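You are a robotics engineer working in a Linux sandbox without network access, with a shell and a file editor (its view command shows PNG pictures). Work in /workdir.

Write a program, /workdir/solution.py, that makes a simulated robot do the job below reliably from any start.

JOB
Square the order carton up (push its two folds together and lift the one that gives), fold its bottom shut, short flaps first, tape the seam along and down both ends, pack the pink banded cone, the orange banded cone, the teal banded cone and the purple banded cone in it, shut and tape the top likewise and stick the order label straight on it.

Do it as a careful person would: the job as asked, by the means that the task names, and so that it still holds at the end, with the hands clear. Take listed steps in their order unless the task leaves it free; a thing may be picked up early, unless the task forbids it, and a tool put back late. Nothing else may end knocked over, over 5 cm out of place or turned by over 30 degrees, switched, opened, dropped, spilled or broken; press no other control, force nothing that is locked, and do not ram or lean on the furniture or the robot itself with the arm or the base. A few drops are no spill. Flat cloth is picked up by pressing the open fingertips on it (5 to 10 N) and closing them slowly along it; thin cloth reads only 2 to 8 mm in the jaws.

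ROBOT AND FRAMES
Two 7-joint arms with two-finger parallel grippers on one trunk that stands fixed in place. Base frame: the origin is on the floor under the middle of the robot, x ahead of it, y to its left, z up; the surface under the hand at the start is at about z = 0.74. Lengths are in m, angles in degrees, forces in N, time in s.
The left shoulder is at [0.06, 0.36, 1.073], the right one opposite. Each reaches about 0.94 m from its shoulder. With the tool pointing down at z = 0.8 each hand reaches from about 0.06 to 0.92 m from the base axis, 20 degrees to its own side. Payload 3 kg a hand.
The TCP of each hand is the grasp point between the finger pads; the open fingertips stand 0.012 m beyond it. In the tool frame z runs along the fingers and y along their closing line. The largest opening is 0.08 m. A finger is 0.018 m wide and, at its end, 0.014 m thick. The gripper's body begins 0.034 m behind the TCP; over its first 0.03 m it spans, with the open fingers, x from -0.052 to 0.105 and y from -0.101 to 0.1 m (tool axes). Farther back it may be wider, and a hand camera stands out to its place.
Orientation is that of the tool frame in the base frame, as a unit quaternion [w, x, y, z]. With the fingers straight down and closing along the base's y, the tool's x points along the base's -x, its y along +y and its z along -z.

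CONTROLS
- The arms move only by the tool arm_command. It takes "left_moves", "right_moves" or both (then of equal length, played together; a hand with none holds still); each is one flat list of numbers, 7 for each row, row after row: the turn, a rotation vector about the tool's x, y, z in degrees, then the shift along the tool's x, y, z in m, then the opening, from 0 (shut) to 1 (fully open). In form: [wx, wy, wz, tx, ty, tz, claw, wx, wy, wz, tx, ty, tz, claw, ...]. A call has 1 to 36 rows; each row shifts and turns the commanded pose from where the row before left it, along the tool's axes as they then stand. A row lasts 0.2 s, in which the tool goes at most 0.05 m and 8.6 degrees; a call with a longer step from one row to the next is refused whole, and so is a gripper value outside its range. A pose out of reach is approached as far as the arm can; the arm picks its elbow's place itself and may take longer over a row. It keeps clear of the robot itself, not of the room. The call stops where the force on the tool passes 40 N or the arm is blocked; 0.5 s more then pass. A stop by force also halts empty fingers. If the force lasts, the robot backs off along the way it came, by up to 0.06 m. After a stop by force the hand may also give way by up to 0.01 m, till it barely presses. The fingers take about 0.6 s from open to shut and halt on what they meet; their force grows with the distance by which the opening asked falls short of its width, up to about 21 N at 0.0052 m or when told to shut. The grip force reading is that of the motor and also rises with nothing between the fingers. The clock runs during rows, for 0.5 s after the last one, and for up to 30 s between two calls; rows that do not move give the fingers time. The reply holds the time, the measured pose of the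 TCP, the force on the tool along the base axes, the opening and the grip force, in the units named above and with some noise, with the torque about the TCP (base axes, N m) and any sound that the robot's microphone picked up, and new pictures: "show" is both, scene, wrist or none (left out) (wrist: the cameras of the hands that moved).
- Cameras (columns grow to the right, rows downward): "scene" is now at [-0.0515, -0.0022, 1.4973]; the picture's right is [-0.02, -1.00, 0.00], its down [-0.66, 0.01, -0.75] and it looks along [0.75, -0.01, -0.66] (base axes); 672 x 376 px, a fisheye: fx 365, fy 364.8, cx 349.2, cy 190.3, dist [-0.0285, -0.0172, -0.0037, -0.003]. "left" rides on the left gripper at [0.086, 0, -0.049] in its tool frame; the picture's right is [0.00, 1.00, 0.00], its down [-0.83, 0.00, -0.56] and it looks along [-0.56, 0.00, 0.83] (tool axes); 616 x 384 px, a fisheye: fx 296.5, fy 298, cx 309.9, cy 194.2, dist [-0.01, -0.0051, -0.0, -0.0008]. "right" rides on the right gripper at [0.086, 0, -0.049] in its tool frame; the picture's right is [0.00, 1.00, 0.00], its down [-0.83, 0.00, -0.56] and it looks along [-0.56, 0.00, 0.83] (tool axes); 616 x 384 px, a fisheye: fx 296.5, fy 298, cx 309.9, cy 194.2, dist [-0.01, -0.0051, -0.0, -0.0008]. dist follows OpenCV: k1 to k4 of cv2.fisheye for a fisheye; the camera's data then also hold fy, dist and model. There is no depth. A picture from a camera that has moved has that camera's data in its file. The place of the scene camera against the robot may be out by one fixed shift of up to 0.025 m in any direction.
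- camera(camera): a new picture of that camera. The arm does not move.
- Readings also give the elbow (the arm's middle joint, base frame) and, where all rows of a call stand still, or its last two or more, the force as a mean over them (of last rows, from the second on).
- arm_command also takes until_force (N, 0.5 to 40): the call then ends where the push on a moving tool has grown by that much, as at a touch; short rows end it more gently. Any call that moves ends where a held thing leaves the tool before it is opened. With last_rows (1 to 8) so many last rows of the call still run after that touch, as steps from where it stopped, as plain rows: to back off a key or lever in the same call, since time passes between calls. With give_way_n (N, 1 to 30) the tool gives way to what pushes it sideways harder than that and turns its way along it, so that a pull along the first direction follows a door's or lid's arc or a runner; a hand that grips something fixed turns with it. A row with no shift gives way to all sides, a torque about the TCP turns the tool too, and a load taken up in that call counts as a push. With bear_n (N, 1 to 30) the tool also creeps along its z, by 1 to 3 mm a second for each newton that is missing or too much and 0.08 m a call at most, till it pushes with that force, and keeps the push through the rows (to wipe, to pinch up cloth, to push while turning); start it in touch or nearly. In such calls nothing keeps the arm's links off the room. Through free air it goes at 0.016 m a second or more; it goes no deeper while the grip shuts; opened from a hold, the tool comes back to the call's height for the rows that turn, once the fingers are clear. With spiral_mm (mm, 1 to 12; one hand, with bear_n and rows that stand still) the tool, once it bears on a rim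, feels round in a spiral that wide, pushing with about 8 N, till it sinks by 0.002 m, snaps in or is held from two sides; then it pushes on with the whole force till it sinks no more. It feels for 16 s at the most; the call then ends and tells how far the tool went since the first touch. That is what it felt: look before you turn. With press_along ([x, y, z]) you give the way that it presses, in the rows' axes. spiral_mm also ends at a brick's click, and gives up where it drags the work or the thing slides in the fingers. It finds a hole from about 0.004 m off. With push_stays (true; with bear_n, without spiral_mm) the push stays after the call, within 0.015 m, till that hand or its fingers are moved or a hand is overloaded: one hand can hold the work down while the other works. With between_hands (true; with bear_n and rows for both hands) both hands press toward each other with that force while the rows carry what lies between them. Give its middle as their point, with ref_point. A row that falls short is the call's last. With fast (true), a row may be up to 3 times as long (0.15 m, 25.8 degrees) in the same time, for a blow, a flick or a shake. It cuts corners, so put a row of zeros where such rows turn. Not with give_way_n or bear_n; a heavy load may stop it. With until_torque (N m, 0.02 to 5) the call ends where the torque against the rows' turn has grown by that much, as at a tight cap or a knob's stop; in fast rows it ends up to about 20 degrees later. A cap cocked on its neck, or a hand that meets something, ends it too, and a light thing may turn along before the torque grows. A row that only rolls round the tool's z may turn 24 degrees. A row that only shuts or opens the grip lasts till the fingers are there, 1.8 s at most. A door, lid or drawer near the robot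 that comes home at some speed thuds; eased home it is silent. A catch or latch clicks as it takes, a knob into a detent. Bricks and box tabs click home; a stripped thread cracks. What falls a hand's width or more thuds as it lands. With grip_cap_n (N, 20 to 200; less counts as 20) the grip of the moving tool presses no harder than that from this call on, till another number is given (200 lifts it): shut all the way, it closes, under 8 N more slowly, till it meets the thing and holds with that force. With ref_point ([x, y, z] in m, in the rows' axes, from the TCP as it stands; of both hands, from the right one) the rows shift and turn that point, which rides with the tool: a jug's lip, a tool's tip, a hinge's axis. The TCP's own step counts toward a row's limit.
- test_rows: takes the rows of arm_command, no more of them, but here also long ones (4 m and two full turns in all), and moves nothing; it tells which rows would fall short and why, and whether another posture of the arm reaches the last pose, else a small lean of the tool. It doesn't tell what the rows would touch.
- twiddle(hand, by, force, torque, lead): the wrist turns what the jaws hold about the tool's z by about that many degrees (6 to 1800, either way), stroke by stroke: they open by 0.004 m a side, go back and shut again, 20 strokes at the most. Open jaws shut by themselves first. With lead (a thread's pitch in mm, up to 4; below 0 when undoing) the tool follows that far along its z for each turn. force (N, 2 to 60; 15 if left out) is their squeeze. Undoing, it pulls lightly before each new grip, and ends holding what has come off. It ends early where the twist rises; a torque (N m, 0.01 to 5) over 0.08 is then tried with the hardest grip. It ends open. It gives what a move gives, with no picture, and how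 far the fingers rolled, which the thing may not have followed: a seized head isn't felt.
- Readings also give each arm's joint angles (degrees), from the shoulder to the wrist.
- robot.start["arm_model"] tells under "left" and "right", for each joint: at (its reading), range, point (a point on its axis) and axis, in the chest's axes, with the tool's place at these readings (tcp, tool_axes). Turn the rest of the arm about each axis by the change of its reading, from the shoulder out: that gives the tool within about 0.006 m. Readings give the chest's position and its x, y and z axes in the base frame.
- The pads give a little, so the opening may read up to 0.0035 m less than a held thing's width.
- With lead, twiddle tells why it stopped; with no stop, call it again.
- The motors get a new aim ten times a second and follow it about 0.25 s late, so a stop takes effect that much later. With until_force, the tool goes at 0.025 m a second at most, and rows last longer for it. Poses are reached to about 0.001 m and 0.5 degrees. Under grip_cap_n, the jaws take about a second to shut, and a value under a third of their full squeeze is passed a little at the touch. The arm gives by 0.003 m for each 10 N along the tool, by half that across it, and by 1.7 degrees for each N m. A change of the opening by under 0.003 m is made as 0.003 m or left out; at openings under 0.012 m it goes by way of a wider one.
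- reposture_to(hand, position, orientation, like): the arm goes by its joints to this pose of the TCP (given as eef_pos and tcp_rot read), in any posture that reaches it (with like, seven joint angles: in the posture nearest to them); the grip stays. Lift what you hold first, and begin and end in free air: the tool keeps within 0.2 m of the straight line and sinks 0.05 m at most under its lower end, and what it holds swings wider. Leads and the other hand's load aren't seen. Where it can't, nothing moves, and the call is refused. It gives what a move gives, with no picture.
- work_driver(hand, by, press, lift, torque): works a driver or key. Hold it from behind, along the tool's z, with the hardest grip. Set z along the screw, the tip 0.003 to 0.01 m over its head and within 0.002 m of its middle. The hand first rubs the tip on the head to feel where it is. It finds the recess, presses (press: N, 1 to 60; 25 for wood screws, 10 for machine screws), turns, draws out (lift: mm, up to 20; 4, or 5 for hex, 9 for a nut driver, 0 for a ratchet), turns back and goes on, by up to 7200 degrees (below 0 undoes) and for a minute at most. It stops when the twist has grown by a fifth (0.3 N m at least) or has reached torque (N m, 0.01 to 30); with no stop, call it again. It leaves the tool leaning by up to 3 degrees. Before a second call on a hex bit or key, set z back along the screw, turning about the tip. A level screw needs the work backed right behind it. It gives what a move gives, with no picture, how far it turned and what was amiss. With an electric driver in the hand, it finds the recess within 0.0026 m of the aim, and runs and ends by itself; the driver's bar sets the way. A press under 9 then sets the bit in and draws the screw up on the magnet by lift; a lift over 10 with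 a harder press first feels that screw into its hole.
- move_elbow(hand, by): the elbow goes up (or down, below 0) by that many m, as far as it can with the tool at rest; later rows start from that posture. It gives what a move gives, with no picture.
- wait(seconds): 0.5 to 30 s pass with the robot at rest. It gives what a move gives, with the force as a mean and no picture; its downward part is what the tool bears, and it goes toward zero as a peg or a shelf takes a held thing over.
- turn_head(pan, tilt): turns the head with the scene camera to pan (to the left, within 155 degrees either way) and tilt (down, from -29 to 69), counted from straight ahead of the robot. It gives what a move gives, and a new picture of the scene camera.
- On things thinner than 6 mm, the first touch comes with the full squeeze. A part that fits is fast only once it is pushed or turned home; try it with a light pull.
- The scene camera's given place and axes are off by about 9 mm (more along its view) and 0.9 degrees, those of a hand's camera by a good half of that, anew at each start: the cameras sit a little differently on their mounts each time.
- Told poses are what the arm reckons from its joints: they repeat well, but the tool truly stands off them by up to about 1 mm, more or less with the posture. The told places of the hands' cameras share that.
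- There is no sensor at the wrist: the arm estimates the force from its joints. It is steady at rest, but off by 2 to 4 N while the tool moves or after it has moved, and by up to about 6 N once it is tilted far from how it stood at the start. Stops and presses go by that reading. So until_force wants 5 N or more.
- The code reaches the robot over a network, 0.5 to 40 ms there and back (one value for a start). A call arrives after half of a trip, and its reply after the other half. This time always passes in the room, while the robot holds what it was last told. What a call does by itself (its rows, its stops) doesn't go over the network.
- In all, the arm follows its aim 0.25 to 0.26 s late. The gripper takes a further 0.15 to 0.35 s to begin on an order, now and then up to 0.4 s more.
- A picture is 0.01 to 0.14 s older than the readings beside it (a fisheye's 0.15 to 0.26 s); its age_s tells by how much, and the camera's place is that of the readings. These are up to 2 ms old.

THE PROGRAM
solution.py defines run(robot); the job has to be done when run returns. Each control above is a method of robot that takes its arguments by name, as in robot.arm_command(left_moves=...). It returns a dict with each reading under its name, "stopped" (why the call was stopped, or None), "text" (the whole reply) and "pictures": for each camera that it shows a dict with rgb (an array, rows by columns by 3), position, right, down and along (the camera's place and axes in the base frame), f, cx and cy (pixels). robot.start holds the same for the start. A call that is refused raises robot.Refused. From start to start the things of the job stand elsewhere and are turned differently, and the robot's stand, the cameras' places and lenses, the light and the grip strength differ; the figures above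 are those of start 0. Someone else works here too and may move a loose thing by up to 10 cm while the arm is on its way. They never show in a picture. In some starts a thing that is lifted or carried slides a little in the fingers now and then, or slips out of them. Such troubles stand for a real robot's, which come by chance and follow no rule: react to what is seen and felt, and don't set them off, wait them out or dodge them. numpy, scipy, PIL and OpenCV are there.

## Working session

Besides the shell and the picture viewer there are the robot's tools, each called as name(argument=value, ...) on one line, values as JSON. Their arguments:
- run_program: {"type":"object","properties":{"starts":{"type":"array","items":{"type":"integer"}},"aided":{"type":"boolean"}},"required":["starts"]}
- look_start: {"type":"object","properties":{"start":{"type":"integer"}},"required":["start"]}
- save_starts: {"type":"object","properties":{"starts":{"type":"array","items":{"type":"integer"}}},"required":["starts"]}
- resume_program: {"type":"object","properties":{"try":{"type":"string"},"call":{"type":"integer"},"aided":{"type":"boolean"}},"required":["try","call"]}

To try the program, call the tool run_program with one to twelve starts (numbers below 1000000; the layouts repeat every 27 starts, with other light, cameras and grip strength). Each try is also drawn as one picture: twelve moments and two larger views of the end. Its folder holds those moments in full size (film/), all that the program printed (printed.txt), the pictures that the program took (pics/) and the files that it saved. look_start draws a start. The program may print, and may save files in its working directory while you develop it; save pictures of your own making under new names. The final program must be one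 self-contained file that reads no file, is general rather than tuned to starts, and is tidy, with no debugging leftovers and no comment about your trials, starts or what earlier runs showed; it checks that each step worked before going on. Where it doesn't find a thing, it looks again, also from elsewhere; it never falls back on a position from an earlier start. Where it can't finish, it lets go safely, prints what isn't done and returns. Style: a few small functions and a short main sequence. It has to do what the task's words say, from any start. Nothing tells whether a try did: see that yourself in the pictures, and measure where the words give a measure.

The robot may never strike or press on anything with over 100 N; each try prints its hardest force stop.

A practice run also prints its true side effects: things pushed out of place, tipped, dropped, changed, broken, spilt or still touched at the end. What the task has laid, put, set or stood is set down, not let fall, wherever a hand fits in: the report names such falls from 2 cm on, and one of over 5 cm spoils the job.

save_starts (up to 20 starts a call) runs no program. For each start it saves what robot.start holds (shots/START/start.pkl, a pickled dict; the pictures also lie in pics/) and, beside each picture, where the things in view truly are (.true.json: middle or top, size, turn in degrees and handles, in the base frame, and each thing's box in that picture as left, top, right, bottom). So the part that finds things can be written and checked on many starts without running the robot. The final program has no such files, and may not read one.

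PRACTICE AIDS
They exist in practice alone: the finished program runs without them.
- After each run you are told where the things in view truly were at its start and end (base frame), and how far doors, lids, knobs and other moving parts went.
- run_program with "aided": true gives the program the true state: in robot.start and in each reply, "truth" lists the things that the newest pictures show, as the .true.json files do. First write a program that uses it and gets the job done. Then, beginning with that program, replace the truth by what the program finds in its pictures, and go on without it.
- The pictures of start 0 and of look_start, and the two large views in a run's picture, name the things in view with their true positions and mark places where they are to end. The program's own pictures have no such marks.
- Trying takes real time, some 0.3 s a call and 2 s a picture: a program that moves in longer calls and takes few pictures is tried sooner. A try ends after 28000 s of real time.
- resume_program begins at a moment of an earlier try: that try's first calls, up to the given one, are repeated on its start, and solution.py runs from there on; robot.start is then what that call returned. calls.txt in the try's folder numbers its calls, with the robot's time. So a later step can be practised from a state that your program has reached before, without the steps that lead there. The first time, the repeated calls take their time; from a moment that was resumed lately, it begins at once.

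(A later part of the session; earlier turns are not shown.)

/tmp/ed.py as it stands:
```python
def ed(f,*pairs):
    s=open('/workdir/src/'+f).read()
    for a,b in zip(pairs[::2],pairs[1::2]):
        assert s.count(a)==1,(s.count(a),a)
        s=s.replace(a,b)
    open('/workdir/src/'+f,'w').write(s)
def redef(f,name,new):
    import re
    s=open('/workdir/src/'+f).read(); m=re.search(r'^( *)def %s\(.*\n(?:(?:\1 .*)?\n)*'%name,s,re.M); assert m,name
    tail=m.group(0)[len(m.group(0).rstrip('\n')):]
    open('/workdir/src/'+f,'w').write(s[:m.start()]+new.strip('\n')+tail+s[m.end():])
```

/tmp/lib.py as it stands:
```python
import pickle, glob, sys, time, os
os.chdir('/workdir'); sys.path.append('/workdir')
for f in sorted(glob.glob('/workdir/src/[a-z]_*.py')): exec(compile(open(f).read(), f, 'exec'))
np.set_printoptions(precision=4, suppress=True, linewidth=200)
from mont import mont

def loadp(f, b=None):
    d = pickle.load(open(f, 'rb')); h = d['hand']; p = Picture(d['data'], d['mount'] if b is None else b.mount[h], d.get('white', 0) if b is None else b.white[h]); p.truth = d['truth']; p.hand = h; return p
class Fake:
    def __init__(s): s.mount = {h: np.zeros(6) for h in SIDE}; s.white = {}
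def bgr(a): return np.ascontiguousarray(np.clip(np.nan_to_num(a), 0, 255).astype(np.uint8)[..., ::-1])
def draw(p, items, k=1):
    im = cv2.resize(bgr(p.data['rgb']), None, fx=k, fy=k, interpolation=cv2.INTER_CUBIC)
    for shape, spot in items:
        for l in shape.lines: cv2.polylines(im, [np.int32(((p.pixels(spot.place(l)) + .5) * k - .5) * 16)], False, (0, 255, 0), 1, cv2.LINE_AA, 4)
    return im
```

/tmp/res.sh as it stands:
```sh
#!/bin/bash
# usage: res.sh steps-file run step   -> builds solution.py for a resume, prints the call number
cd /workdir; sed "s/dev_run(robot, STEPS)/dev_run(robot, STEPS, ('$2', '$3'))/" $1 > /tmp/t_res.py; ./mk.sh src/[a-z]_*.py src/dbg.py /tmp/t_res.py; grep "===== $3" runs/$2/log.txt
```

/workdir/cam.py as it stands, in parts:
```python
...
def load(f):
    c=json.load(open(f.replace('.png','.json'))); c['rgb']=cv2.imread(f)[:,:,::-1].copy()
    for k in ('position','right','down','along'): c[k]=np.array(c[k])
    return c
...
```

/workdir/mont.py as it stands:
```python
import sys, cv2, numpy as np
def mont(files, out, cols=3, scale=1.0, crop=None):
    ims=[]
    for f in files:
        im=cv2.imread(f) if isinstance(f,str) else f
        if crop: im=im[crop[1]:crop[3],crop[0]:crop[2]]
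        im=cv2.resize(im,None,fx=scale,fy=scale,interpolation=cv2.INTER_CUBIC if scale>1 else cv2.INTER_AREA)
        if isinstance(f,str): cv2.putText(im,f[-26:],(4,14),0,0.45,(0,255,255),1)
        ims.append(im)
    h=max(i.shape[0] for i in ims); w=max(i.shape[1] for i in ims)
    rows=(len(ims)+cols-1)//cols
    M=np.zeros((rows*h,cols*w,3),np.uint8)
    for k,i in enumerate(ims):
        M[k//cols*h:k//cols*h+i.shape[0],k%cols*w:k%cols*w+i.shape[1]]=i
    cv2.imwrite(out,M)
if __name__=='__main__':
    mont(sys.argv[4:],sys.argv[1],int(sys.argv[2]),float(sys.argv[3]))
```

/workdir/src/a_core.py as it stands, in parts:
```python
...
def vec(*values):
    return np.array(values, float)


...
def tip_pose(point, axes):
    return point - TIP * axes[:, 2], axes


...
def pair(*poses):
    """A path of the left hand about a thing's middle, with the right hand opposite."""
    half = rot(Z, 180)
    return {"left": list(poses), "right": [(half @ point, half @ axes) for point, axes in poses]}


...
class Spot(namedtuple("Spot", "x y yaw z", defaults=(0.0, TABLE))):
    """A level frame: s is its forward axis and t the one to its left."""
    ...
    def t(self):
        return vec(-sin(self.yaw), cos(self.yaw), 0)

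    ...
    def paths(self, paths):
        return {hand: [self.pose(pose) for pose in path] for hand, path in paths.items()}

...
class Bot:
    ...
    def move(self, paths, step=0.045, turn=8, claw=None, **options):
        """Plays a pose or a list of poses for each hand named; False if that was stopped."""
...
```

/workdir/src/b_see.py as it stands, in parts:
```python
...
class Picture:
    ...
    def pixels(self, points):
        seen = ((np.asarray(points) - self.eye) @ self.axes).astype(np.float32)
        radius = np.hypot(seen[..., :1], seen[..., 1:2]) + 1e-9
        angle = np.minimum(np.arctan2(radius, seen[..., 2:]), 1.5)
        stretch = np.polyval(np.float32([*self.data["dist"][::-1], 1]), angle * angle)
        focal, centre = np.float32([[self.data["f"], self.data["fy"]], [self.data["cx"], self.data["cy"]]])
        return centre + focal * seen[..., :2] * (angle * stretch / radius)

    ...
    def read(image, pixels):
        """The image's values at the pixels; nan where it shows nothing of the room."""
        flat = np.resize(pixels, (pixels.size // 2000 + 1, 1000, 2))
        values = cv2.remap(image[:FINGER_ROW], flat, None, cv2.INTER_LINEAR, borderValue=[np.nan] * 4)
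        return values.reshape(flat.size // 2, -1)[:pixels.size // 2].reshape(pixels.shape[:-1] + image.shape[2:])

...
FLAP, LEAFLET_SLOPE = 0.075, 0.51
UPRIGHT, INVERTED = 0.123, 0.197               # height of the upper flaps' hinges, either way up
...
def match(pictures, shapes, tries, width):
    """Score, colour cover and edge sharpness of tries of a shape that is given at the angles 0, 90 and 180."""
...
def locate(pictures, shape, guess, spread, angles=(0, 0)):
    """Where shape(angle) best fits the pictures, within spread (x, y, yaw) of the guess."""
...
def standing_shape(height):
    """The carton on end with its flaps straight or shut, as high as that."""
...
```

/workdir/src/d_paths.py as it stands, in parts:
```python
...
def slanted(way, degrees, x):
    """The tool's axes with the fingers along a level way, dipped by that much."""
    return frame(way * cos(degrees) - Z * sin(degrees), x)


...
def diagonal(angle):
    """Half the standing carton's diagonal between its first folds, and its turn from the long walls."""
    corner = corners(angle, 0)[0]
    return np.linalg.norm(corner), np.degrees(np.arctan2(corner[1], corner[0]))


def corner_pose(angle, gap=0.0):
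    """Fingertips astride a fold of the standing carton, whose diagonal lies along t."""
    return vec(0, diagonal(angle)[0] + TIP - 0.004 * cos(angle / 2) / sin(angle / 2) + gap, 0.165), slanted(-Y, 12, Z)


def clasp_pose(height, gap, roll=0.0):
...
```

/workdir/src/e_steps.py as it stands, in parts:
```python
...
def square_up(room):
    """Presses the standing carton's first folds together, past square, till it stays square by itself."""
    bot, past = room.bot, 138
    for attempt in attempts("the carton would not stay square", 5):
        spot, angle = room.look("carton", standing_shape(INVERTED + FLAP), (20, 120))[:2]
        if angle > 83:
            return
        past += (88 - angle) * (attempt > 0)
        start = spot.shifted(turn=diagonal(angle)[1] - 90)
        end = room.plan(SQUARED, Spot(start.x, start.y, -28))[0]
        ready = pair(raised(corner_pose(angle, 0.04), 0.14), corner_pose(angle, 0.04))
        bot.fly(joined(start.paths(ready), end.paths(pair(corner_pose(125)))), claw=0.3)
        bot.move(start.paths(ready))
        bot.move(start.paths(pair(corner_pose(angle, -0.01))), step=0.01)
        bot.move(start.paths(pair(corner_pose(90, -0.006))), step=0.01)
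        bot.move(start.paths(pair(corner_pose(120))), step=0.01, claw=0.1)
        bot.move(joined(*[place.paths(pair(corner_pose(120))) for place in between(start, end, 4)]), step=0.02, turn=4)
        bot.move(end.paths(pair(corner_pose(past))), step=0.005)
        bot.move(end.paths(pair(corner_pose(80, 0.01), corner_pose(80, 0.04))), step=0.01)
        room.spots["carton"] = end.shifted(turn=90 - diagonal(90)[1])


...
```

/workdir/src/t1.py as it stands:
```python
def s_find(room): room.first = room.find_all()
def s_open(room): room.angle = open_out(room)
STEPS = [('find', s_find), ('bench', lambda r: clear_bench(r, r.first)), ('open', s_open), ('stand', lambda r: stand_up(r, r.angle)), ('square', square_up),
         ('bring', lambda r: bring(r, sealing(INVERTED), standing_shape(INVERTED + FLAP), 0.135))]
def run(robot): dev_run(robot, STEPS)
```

View /workdir/runs/049_start0/film.png

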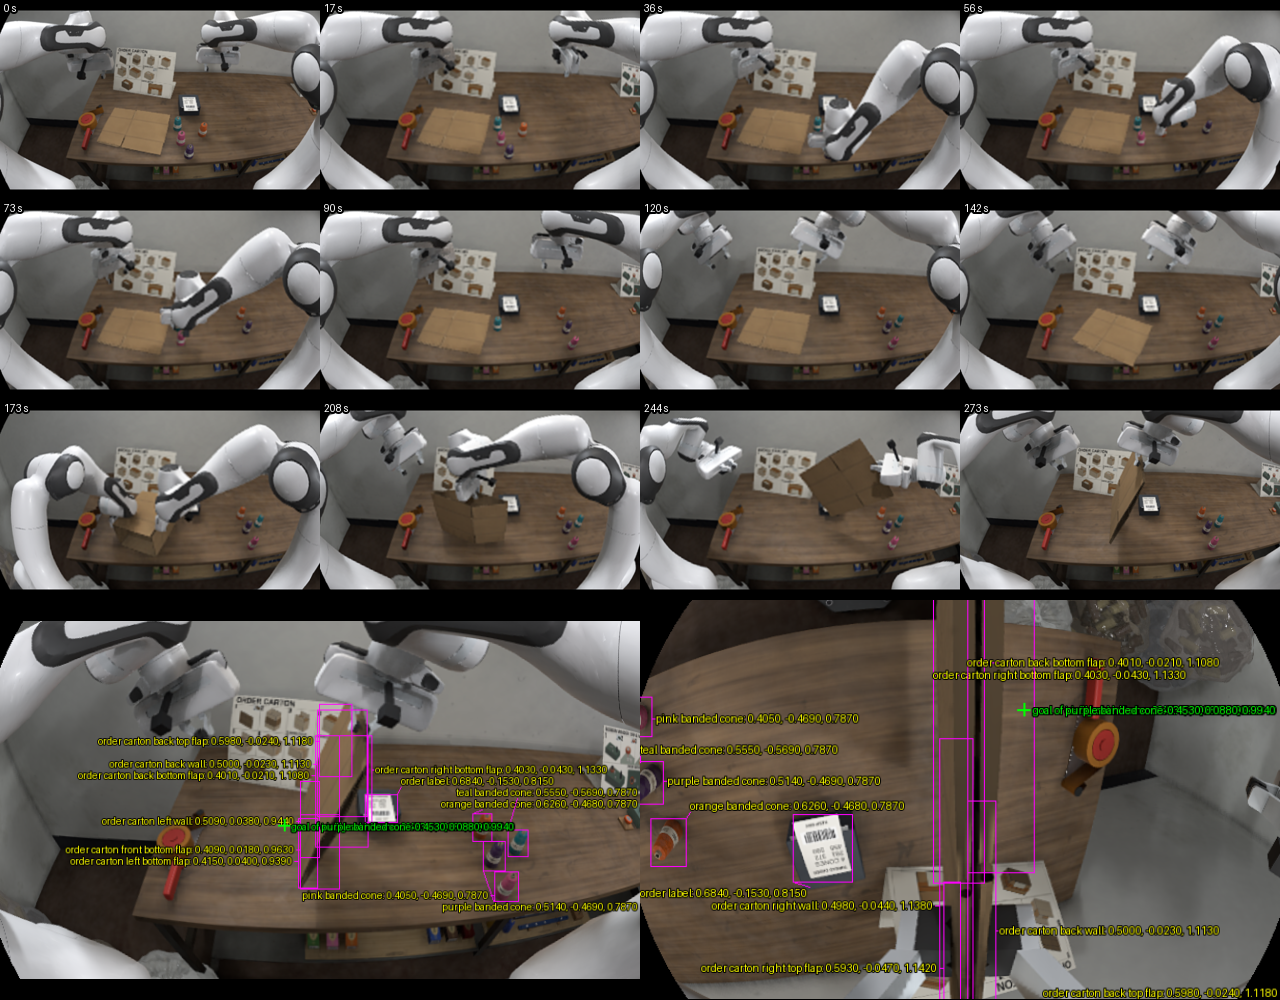

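```bash
cd /workdir; python3 - <<'E'
exec(open('/tmp/ed.py').read())
redef('d_paths.py','corner_pose','''
def corner_pose(angle, gap=0.0):
    """Shut fingertips on a fold of the standing carton, whose diagonal lies along t."""
    return tip_pose(vec(0, diagonal(angle)[0] + 0.002 + gap, 0.16), slanted(-Y, 12, Z))
''')
ed('e_steps.py','''claw=0.3)
        bot.move(start.paths(ready))
        bot.move(start.paths(pair(corner_pose(angle, -0.01))), step=0.01)
        bot.move(start.paths(pair(corner_pose(90, -0.006))), step=0.01)
        bot.move(start.paths(pair(corner_pose(120))), step=0.01, claw=0.1)
''','''claw=0)
        bot.move(start.paths(ready))
        bot.move(start.paths(pair(corner_pose(angle, 0.005))), step=0.015)
        bot.move(start.paths(pair(corner_pose(70))), step=0.005)
        bot.move(start.paths(pair(corner_pose(120))), step=0.008)
''')
E
/tmp/res.sh src/t1.py 049_start0 square; sed -n '125,129p' runs/049_start0/calls.txt; head -2 runs/049_start0/calls.txt
```

```text
===== square after call 127
125 210.3 s arm_command
126 211.4 s arm_command
127 212.3 s arm_command
128 214.8 s arm_command
129 215.6 s reposture_to
1 1.5 s arm_command
2 2.7 s reposture_to
```

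resume_program(try="049_start0", call=127, aided=true)

```text
start 0: the program ran to its end; ended at 353 s after 89 calls; force stops 0; side effects: none; picture: runs/050_start0/film.png
truly, at the start (base frame, m): pink banded cone middle [0.464, -0.086, 0.787], turned -110.0 degrees; order carton inside top [0.523, 0.246, 0.818], turned -102.0 degrees; orange banded cone middle [0.514, -0.206, 0.787], turned 45.0 degrees; teal banded cone middle [0.559, -0.075, 0.787], turned 72.0 degrees; purple banded cone middle [0.384, -0.12, 0.787], turned 94.0 degrees; order label middle [0.684, -0.153, 0.815], turned -90.0 degrees; label feeder middle [0.71, -0.153, 0.777], turned -90.0 degrees; order carton left bottom flap middle [0.49, 0.284, 0.748], turned to 0.0 degrees (shut 90.0, open 0.0); order carton left wall middle [0.583, 0.264, 0.748], turned to 2.0 degrees (shut 90.0, open 0.0); red tape gun middle [0.549, 0.434, 0.769], turned 1.0 degrees; order carton front bottom flap middle [0.48, 0.255, 0.742], turned to 0.0 degrees (shut 90.0, open 0.0); order carton left top flap middle [0.676, 0.244, 0.748], turned to 0.0 degrees (shut 90.0, open 0.0); order carton front top flap middle [0.673, 0.214, 0.742], turned to 0.0 degrees (shut 90.0, open 0.0); order carton back wall middle [0.545, 0.088, 0.751], turned to 178.0 degrees (shut 90.0, open 0.0); order carton back bottom flap middle [0.449, 0.109, 0.751], turned to 0.0 degrees (shut 90.0, open 0.0); order carton right bottom flap middle [0.446, 0.079, 0.744], turned to -0.0 degrees (shut 90.0, open 0.0)
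truly, at the end (base frame, m): order carton middle [0.594, 0.158, 0.876], turned -174.0 degrees; pink banded cone middle [0.405, -0.469, 0.787], turned -110.0 degrees; order carton inside top [0.602, 0.081, 0.931], turned -174.0 degrees; orange banded cone middle [0.626, -0.468, 0.787], turned 45.0 degrees; teal banded cone middle [0.555, -0.569, 0.787], turned 72.0 degrees; purple banded cone middle [0.514, -0.469, 0.787], turned 94.0 degrees; order label middle [0.684, -0.153, 0.815], turned -90.0 degrees; order carton back bottom flap middle [0.545, 0.012, 0.975], turned to -0.1 degrees (shut 90.0, open 0.0); order carton right bottom flap middle [0.464, 0.075, 0.971], turned to -0.0 degrees (shut 90.0, open 0.0); order carton front bottom flap middle [0.594, 0.158, 0.975], turned to 0.1 degrees (shut 90.0, open 0.0); order carton left bottom flap middle [0.676, 0.095, 0.971], turned to 0.0 degrees (shut 90.0, open 0.0); order carton back wall middle [0.545, 0.012, 0.876], turned to 115.0 degrees (shut 90.0, open 0.0); order carton right wall middle [0.463, 0.075, 0.876], turned to 65.0 degrees (shut 90.0, open 0.0); order carton left wall middle [0.676, 0.095, 0.876], turned to 65.0 degrees (shut 90.0, open 0.0); order carton back top flap middle [0.545, 0.012, 0.778], turned to 0.1 degrees (shut 90.0, open 0.0); order carton right top flap middle [0.464, 0.075, 0.782], turned to 0.9 degrees (shut 90.0, open 0.0)
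truly, parts that move: order carton left bottom flap turns from 90 (shut) to 0 (open) degrees: 0 at the start, 0 to 0 on the way, 0 at the end; order carton left wall turns from 90 (shut) to 0 (open) degrees: 2 at the start, 2 to 135 on the way, 65 at the end; order carton front bottom flap turns from 90 (shut) to 0 (open) degrees: 0 at the start, 0 to 0.1 on the way, 0.1 at the end; order carton left top flap turns from 90 (shut) to 0 (open) degrees: 0 at the start, -1.4 to 0 on the way, -1.3 at the end; order carton front top flap turns from 90 (shut) to 0 (open) degrees: 0 at the start, 0 to 1.9 on the way, 0.4 at the end; order carton back wall turns from 90 (shut) to 0 (open) degrees: 178 at the start, 45 to 178 on the way, 115 at the end; order carton back bottom flap turns from 90 (shut) to 0 (open) degrees: 0 at the start, -13.7 to 0 on the way, -0.1 at the end; order carton right bottom flap turns from 90 (shut) to 0 (open) degrees: -0 at the start, -0 to -0 on the way, -0 at the end
FAILED bring Failed('the carton is not to be seen as it should be')
```

```bash
cd /workdir; cat runs/050_start0/log.txt | cut -c1-180 | head -70
```

```text
===== square after call 127
  fit square_up/look [17, 18] card 570,80,65.7 a31 c0.64 s0.50 guess 559,83,65.9 true 568,84,65.7 bw=149 lw=31 rw=31
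  plan square_up 570,80,-28.0 cost 0.00 here 76.82
[140 233] square_up | l 614,307,902 e0,0,0 a0 F-5,3,1 o0 | r 525,-147,902 e0,0,0 a0 F4,4,-3 o0 
[141 234] square_up | l 607,273,903 e-1,0,0 a0 F-4,3,1 o0 | r 532,-112,902 e0,-1,0 a0 F2,4,-4 o0 
[142 236] square_up | l 602,243,903 e0,0,0 a0 F-3,5,0 o0 | r 538,-83,903 e0,-1,0 a0 F1,1,-3 o0 
[143 238] square_up | l 591,187,903 e0,-1,0 a0 F-3,5,1 o0 | r 548,-27,903 e0,0,0 a0 F3,1,-4 o0 
[144 240] square_up | l 621,177,902 e1,0,0 a0 F-4,4,1 o0 | r 519,-17,902 e0,-1,0 a0 F2,1,-4 o0 
[145 242] square_up | l 613,161,903 e3,5,0 a0 F3,13,0 o0 | r 528,1,902 e-1,-4,0 a0 F-4,-9,-4 o0 
[146 245] square_up | l 662,254,903 e1,0,0 a0 F-4,2,0 o0 | r 478,-93,903 e0,0,0 a0 F4,4,-4 o0 
  fit square_up/look [19, 20] card 569,78,27.4 a89 c0.76 s0.45 guess 570,80,26.3 true 568,82,25.5 bw=90 lw=90 rw=90
===== bring after call 154
  fit bring/look [21, 22] card 570,78,28.2 a90 c0.85 s0.41 guess 569,78,27.4 true 568,82,25.5 bw=90 lw=90 rw=90
  plan bring 558,83,5.9 cost 0.10 here 0.24
[167 278] bring/transport | l 517,178,878 e0,0,-1 a0 F-4,3,3 o80 | r 624,-21,880 e0,1,1 a0 F1,3,-4 o80 
[168 280] bring/transport | l 530,155,878 e0,1,0 a0 F-5,5,3 o80 | r 611,2,879 e0,0,0 a0 F3,3,-4 o80 
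[169 283] bring/transport | l 549,170,890 e-1,1,-1 a0 F-4,3,2 o80 | r 567,-2,891 e0,0,0 a0 F2,4,-3 o80 
[170 284] bring/transport | l 550,170,888 e0,1,0 a0 F-3,2,3 o80 | r 567,-3,889 e0,0,0 a0 F2,4,-4 o80 
[171 285] bring/transport | l 550,170,877 e0,1,0 a0 F-3,3,3 o80 | r 567,-3,878 e-1,0,0 a0 F2,2,-2 o80 
[172 286] bring/transport | l 547,196,878 e0,1,-1 a0 F-3,3,2 o80 | r 569,-30,879 e-1,0,0 a0 F2,6,-5 o80 
[173 288] bring/transport | l 546,206,1043 e0,1,-1 a0 F-3,4,2 o80 | r 571,-39,1043 e0,1,0 a0 F2,4,-4 o80 
  fit bring/look [23, 24] card 591,89,0.7 a90 c0.67 s0.32 guess 558,83,5.9 true 570,86,6.3 bw=114 lw=66 rw=66
  plan bring 558,83,5.9 cost 0.10 here 0.25
[186 311] bring/transport | l 591,202,878 e1,0,0 a0 F-4,4,3 o80 | r 593,-24,879 e0,0,1 a0 F2,4,-2 o80 
[187 312] bring/transport | l 590,175,878 e-1,0,0 a0 F-2,5,2 o80 | r 593,2,878 e1,-1,0 a0 F2,3,-4 o80 
[188 316] bring/transport | l 550,169,890 e0,0,-1 a0 F-3,3,2 o80 | r 568,-3,891 e0,-1,0 a0 F2,3,-4 o80 
[189 316] bring/transport | l 550,169,888 e0,0,-1 a0 F-3,4,3 o80 | r 568,-3,888 e0,0,0 a0 F2,1,-3 o80 
[190 317] bring/transport | l 550,169,878 e0,0,0 a0 F-5,3,3 o80 | r 568,-3,878 e0,0,0 a0 F0,2,-4 o80 
[191 319] bring/transport | l 547,196,878 e0,0,-1 a0 F-4,2,1 o80 | r 570,-30,879 e0,0,0 a0 F2,6,-4 o80 
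[192 321] bring/transport | l 546,206,1043 e0,0,-1 a0 F-4,3,3 o80 | r 572,-40,1044 e0,-1,0 a0 F2,4,-3 o80 
  fit bring/look [25, 26] card 542,88,2.1 a90 c0.73 s0.25 guess 558,83,5.9 true 570,85,5.7 bw=115 lw=65 rw=65
  fit bring/look [25, 26, 27, 28] card 541,85,3.6 a90 c0.77 s0.24 guess 558,83,5.9 true 570,85,5.7 bw=115 lw=65 rw=65
  fit bring/look [25, 26, 27, 28, 29, 30] card 542,85,3.8 a90 c0.71 s0.25 guess 558,83,5.9 true 570,85,5.7 bw=115 lw=65 rw=65
057, in <lambda>
    ('bring', lambda r: bring(r, sealing(INVERTED), standing_shape(INVERTED + FLAP), 0.135))]
                        ~~~~~^^^^^^^^^^^^^^^^^^^^^^^^^^^^^^^^^^^^^^^^^^^^^^^^^^^^^^^^^^^^^^
  File "solution.py", line 980, in bring
    spot = room.look("carton", shape).spot
           ~~~~~~~~~^^^^^^^^^^^^^^^^^
  File "solution.py", line 614, in look
    raise Failed("the " + name + " is not to be seen as it should be")
<run_path>.Failed: the carton is not to be seen as it should be
```

```bash
cd /workdir; cat > /tmp/show.py <<'E'
# usage: show.py run fitnumber [scale]  -> v/a.png
exec(open('/tmp/lib.py').read())
run=glob.glob('runs/%s*'%sys.argv[1])[0]; k=float(os.environ.get('K',1.3)); ims=[]
for n in sys.argv[2:]:
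    f='%s/f%03d.pkl'%(run,int(n)); F=pickle.load(open(f,'rb')) if os.path.exists(f) else dict(pics=[int(n)],lines=[])
    for m in F['pics'][-2:]:
        p=loadp(glob.glob('%s/p%03d_*'%(run,m))[0]); im=cv2.resize(bgr(p.data['rgb']),None,fx=k,fy=k,interpolation=cv2.INTER_CUBIC)
        for l in F['lines']: cv2.polylines(im,[np.int32(((p.pixels(l)+.5)*k-.5)*16)],False,(0,255,0),1,cv2.LINE_AA,4)
        ims.append(im[:int(320*k)])
if len(ims)%2 and len(ims)>1: ims.append(0*ims[0])
cv2.imwrite('v/a.png',np.vstack([np.hstack(ims[i:i+2]) for i in range(0,len(ims),2)]))
E
python3 /tmp/show.py 050 20 24
```

```text
(no output)
```

View /workdir/v/a.png

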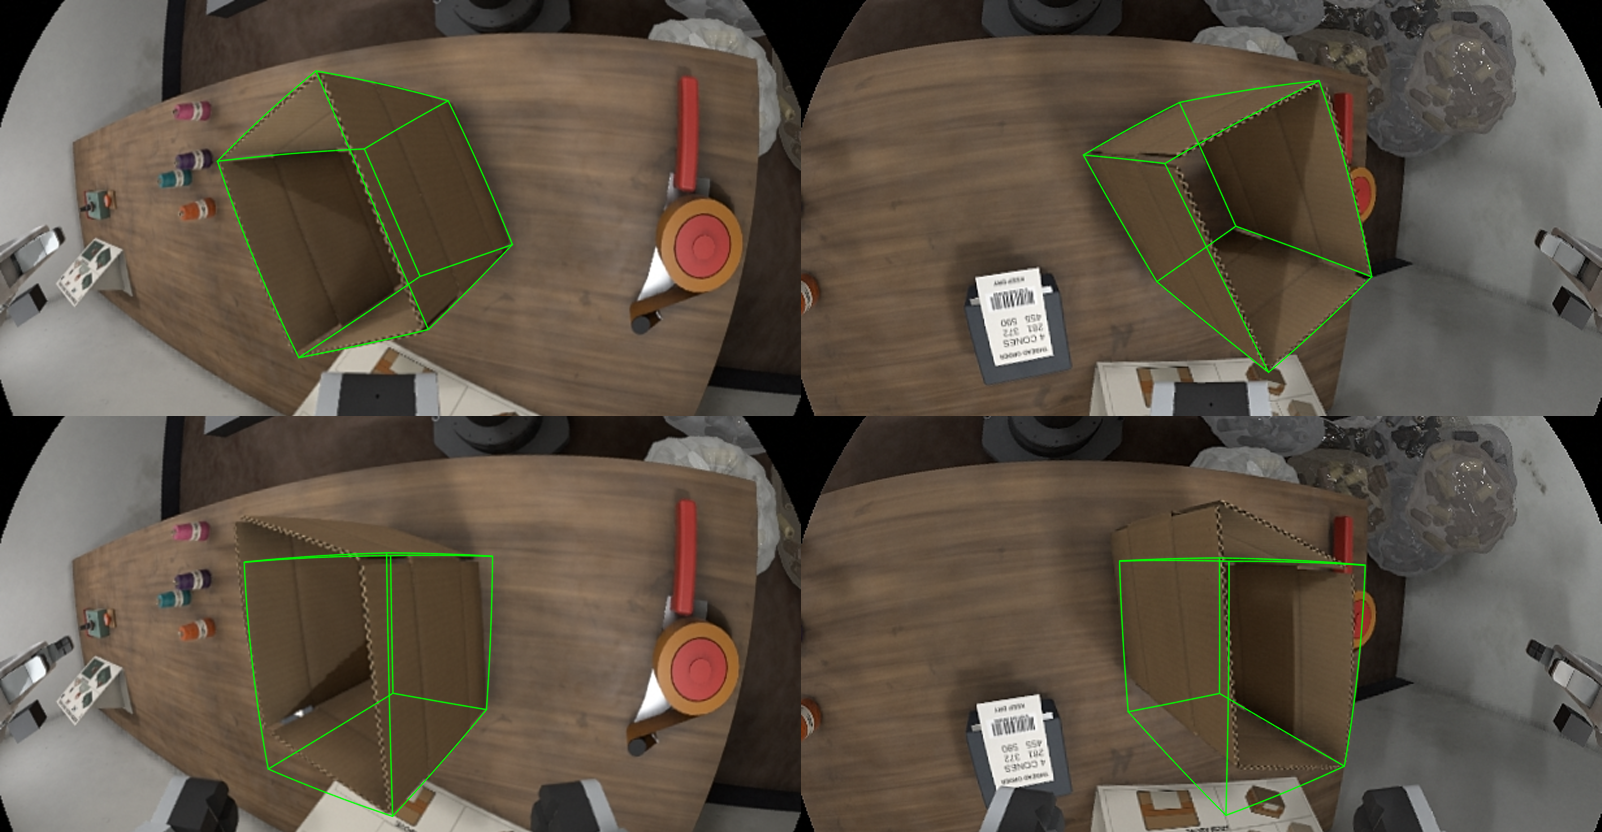

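```bash
cd /workdir; cat > /tmp/q2.py <<'E'
exec(open('/tmp/lib.py').read())
P=[loadp(glob.glob('runs/050*/p%03d_*'%m)[0]) for m in (19,20)]
T={}; [T.update(p.truth) for p in P]
for n,t in T.items():
    if 'bottom flap' in n: print(n,t['pivot'],t['axis'],t['centre'],t.get('size'))
sh=standing_shape(INVERTED+FLAP); shapes=[sh(a) for a in (0,90,180)]
for w in (1,2):
  print(match(P,shapes,np.array([[.568,.082,25.5,90],[.569,.078,27.4,89],[.568,.080,25.5,90],[.568,.078,25.5,90]]),w))
f=locate(P,sh,Spot(.568,.082,25.5),(.01,.01,4),(85,95)); print(f)
cv2.imwrite('v/a.png',np.hstack([draw(p,[(sh(90),Spot(.568,.082,25.5))],2.2)[60:680,x:x+640] for p,x in zip(P,(300,400))]))
E
python3 /tmp/q2.py
```

```text
order carton front bottom flap [0.535, 0.151, 0.937] [0.9, 0.43, 0.0] [0.535, 0.151, 0.975] None
order carton back bottom flap [0.602, 0.013, 0.937] [-0.9, -0.43, 0.0] [0.602, 0.013, 0.975] None
order carton right bottom flap [0.472, 0.036, 0.933] [-0.43, 0.9, 0.0] [0.472, 0.036, 0.971] None
order carton left bottom flap [0.665, 0.128, 0.933] [0.43, -0.9, 0.0] [0.665, 0.128, 0.971] None
(array([1.6765, 1.9781, 1.7994, 1.6979]), array([0.633 , 0.7505, 0.6424, 0.6437]), array([0.4276, 0.4443, 0.4537, 0.4276]))
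(array([1.9824, 2.1645, 2.0117, 1.92  ]), array([0.633 , 0.7505, 0.6424, 0.6437]), array([0.5041, 0.4909, 0.5067, 0.4831]))
Fit(spot=Spot(x=np.float64(0.5710560833846714), y=np.float64(0.08064179696043743), yaw=np.float64(26.76329948620283), z=0.74), angle=np.float64(92.18454925040896), cover=np.float64(0.7954651514689127), sharpness=np.float64(0.42324050267537433))
```

View /workdir/v/a.png

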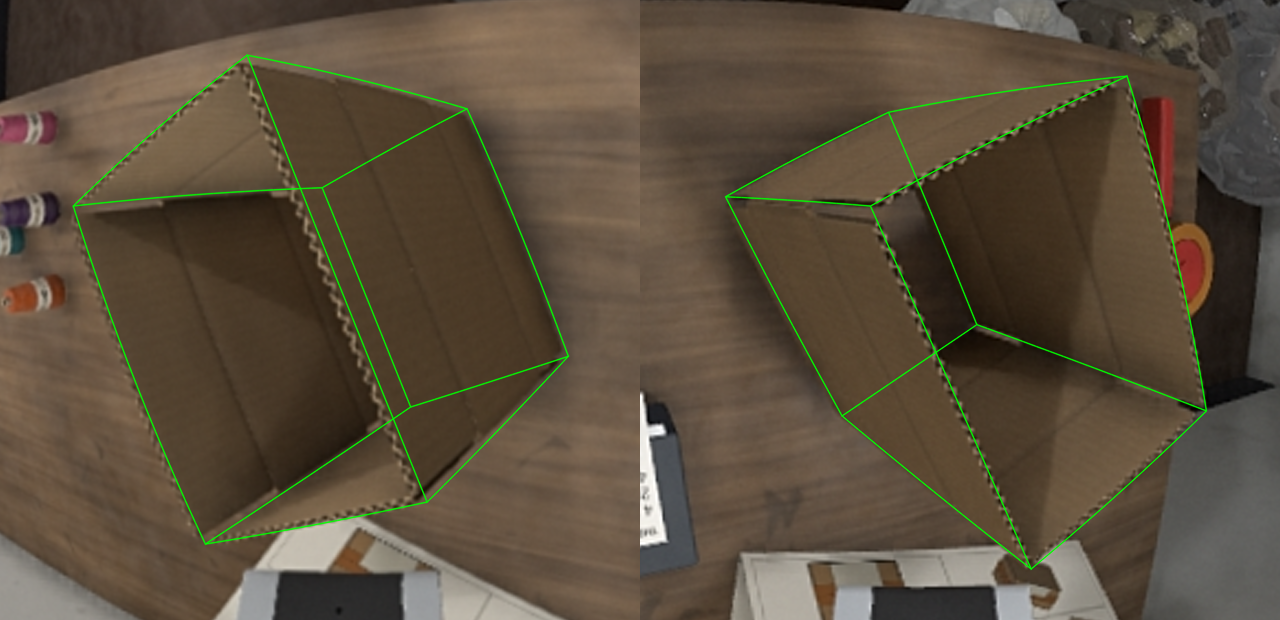

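```bash
cd /workdir; cat /tmp/p1.py | cut -c1-250; cat /tmp/map.py | cut -c1-200 | head -30; ls /tmp/*.py | tr '\n' ' '
```

```text
exec(open('/tmp/lib.py').read())
ST=pickle.load(open('shots/0/start.pkl','rb')); B=pickle.load(open('/tmp/mounts.pkl','rb'))
if not os.path.exists('/tmp/rooms.pkl'):
    R={}
    for d in sorted(B):
        b=Fake(); b.__dict__=B[d]; P=[loadp(f,b) for f in sorted(glob.glob(d+'/p0*.pkl'))]
        R[d[14:]]={n:tuple(locate(P,*s).spot) for n,s in SEARCH.items()}
    pickle.dump(R,open('/tmp/rooms.pkl','wb'))
R=pickle.load(open('/tmp/rooms.pkl','rb'))
b=Fake(); b.arms={h:Arm(ST,h) for h in SIDE}
def ik(paths):
    o=''
    for h,path in paths.items():
        q=vec(*b.arms[h].posture(path)); E=0; m=99
        for p in path:
            q,e=b.arms[h].inverse(p,q); E=max(E,e); m=min(m,(q-b.arms[h].limits[:,0]).min(),(b.arms[h].limits[:,1]-q).min())
        o+=' %s e%.0f m%.0f'%(h[0],E*1000,m)
    return o
fmt=lambda s:'%.0f,%.0f,%.0f'%(s[0]*1000,s[1]*1000,s[2])
if __name__=='__main__':
  for n,S in R.items():
    room=Room(b); room.spots={k:Spot(*v) for k,v in S.items()}; print(n,*[k+' '+fmt(room.spots[k]) for k in ('edge','leaflet','gun','label','carton')])
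    def do(name,needs,wish,turn=25):
        t=time.time(); s,c=room.plan(*needs,wish,turn); g=room.gaps(s.place(np.vstack([needs[1],swept(needs[0])])),CONES)
        print('    %-6s'%name,fmt(s),'cost %.2f'%c,np.round(g*1000).astype(int),'%.0fs'%(time.time()-t)); return s
    o=do('open',OPEN_NEEDS,room.spots['carton'],60); w=do('sealB',seal_needs(INVERTED),(.56,.06,12),12); do('square',SQUARE_NEEDS,(w.x,w.y,-10),20)
    f=do('flip',FLIP_NEEDS,w,20); do('sealT',seal_needs(UPRIGHT),(f.x,f.y,12),12)
def room_map(S,name,extra=()):
    im=np.full((230,300,3),255,np.uint8); px=lambda p:np.int32(np.c_[(0.6-p[:,1])*300,(0.97-p[:,0])*300])
    for n,bl in BLOCKS.items():
        for s0,s1,t0,t1,top,sl in bl: cv2.fillPoly(im,[px(Spot(*S[n]).place([[s0,t0,0],[s1,t0,0],[s1,t1,0],[s0,t1,0]]))],{'edge':(220,220,220),'gun':(0,0,220),'label':(60,60,60),'leaflet':(150,200,200
    for spot,(a,b),c in [(Spot(*S['carton']),(.135,.183),(180,220,255))]+list(extra): cv2.polylines(im,[px(spot.place([[a,b,0],[-a,b,0],[-a,-b,0],[a,-b,0]]))],True,c,1,cv2.LINE_AA)
    cv2.circle(im,tuple(px(np.array([[.55,0]]))[0].tolist()),2,(0,0,0),-1); cv2.putText(im,name,(3,15),0,.5,(0,0,0)); return cv2.copyMakeBorder(im,1,1,1,1,0)
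/tmp/c1.py /tmp/c2.py /tmp/c3.py /tmp/c4.py /tmp/c5.py /tmp/c6.py /tmp/dry.py /tmp/ed.py /tmp/f.py /tmp/f2.py /tmp/f3.py /tmp/lay.py /tmp/lay2.py /tmp/lib.py /tmp/map.py /tmp/p1.py /tmp/p2.py /tmp/p3.py /tmp/p4.py /tmp/q1.py /tmp/q2.py /tmp/show.py /tmp/t_res.py 
```

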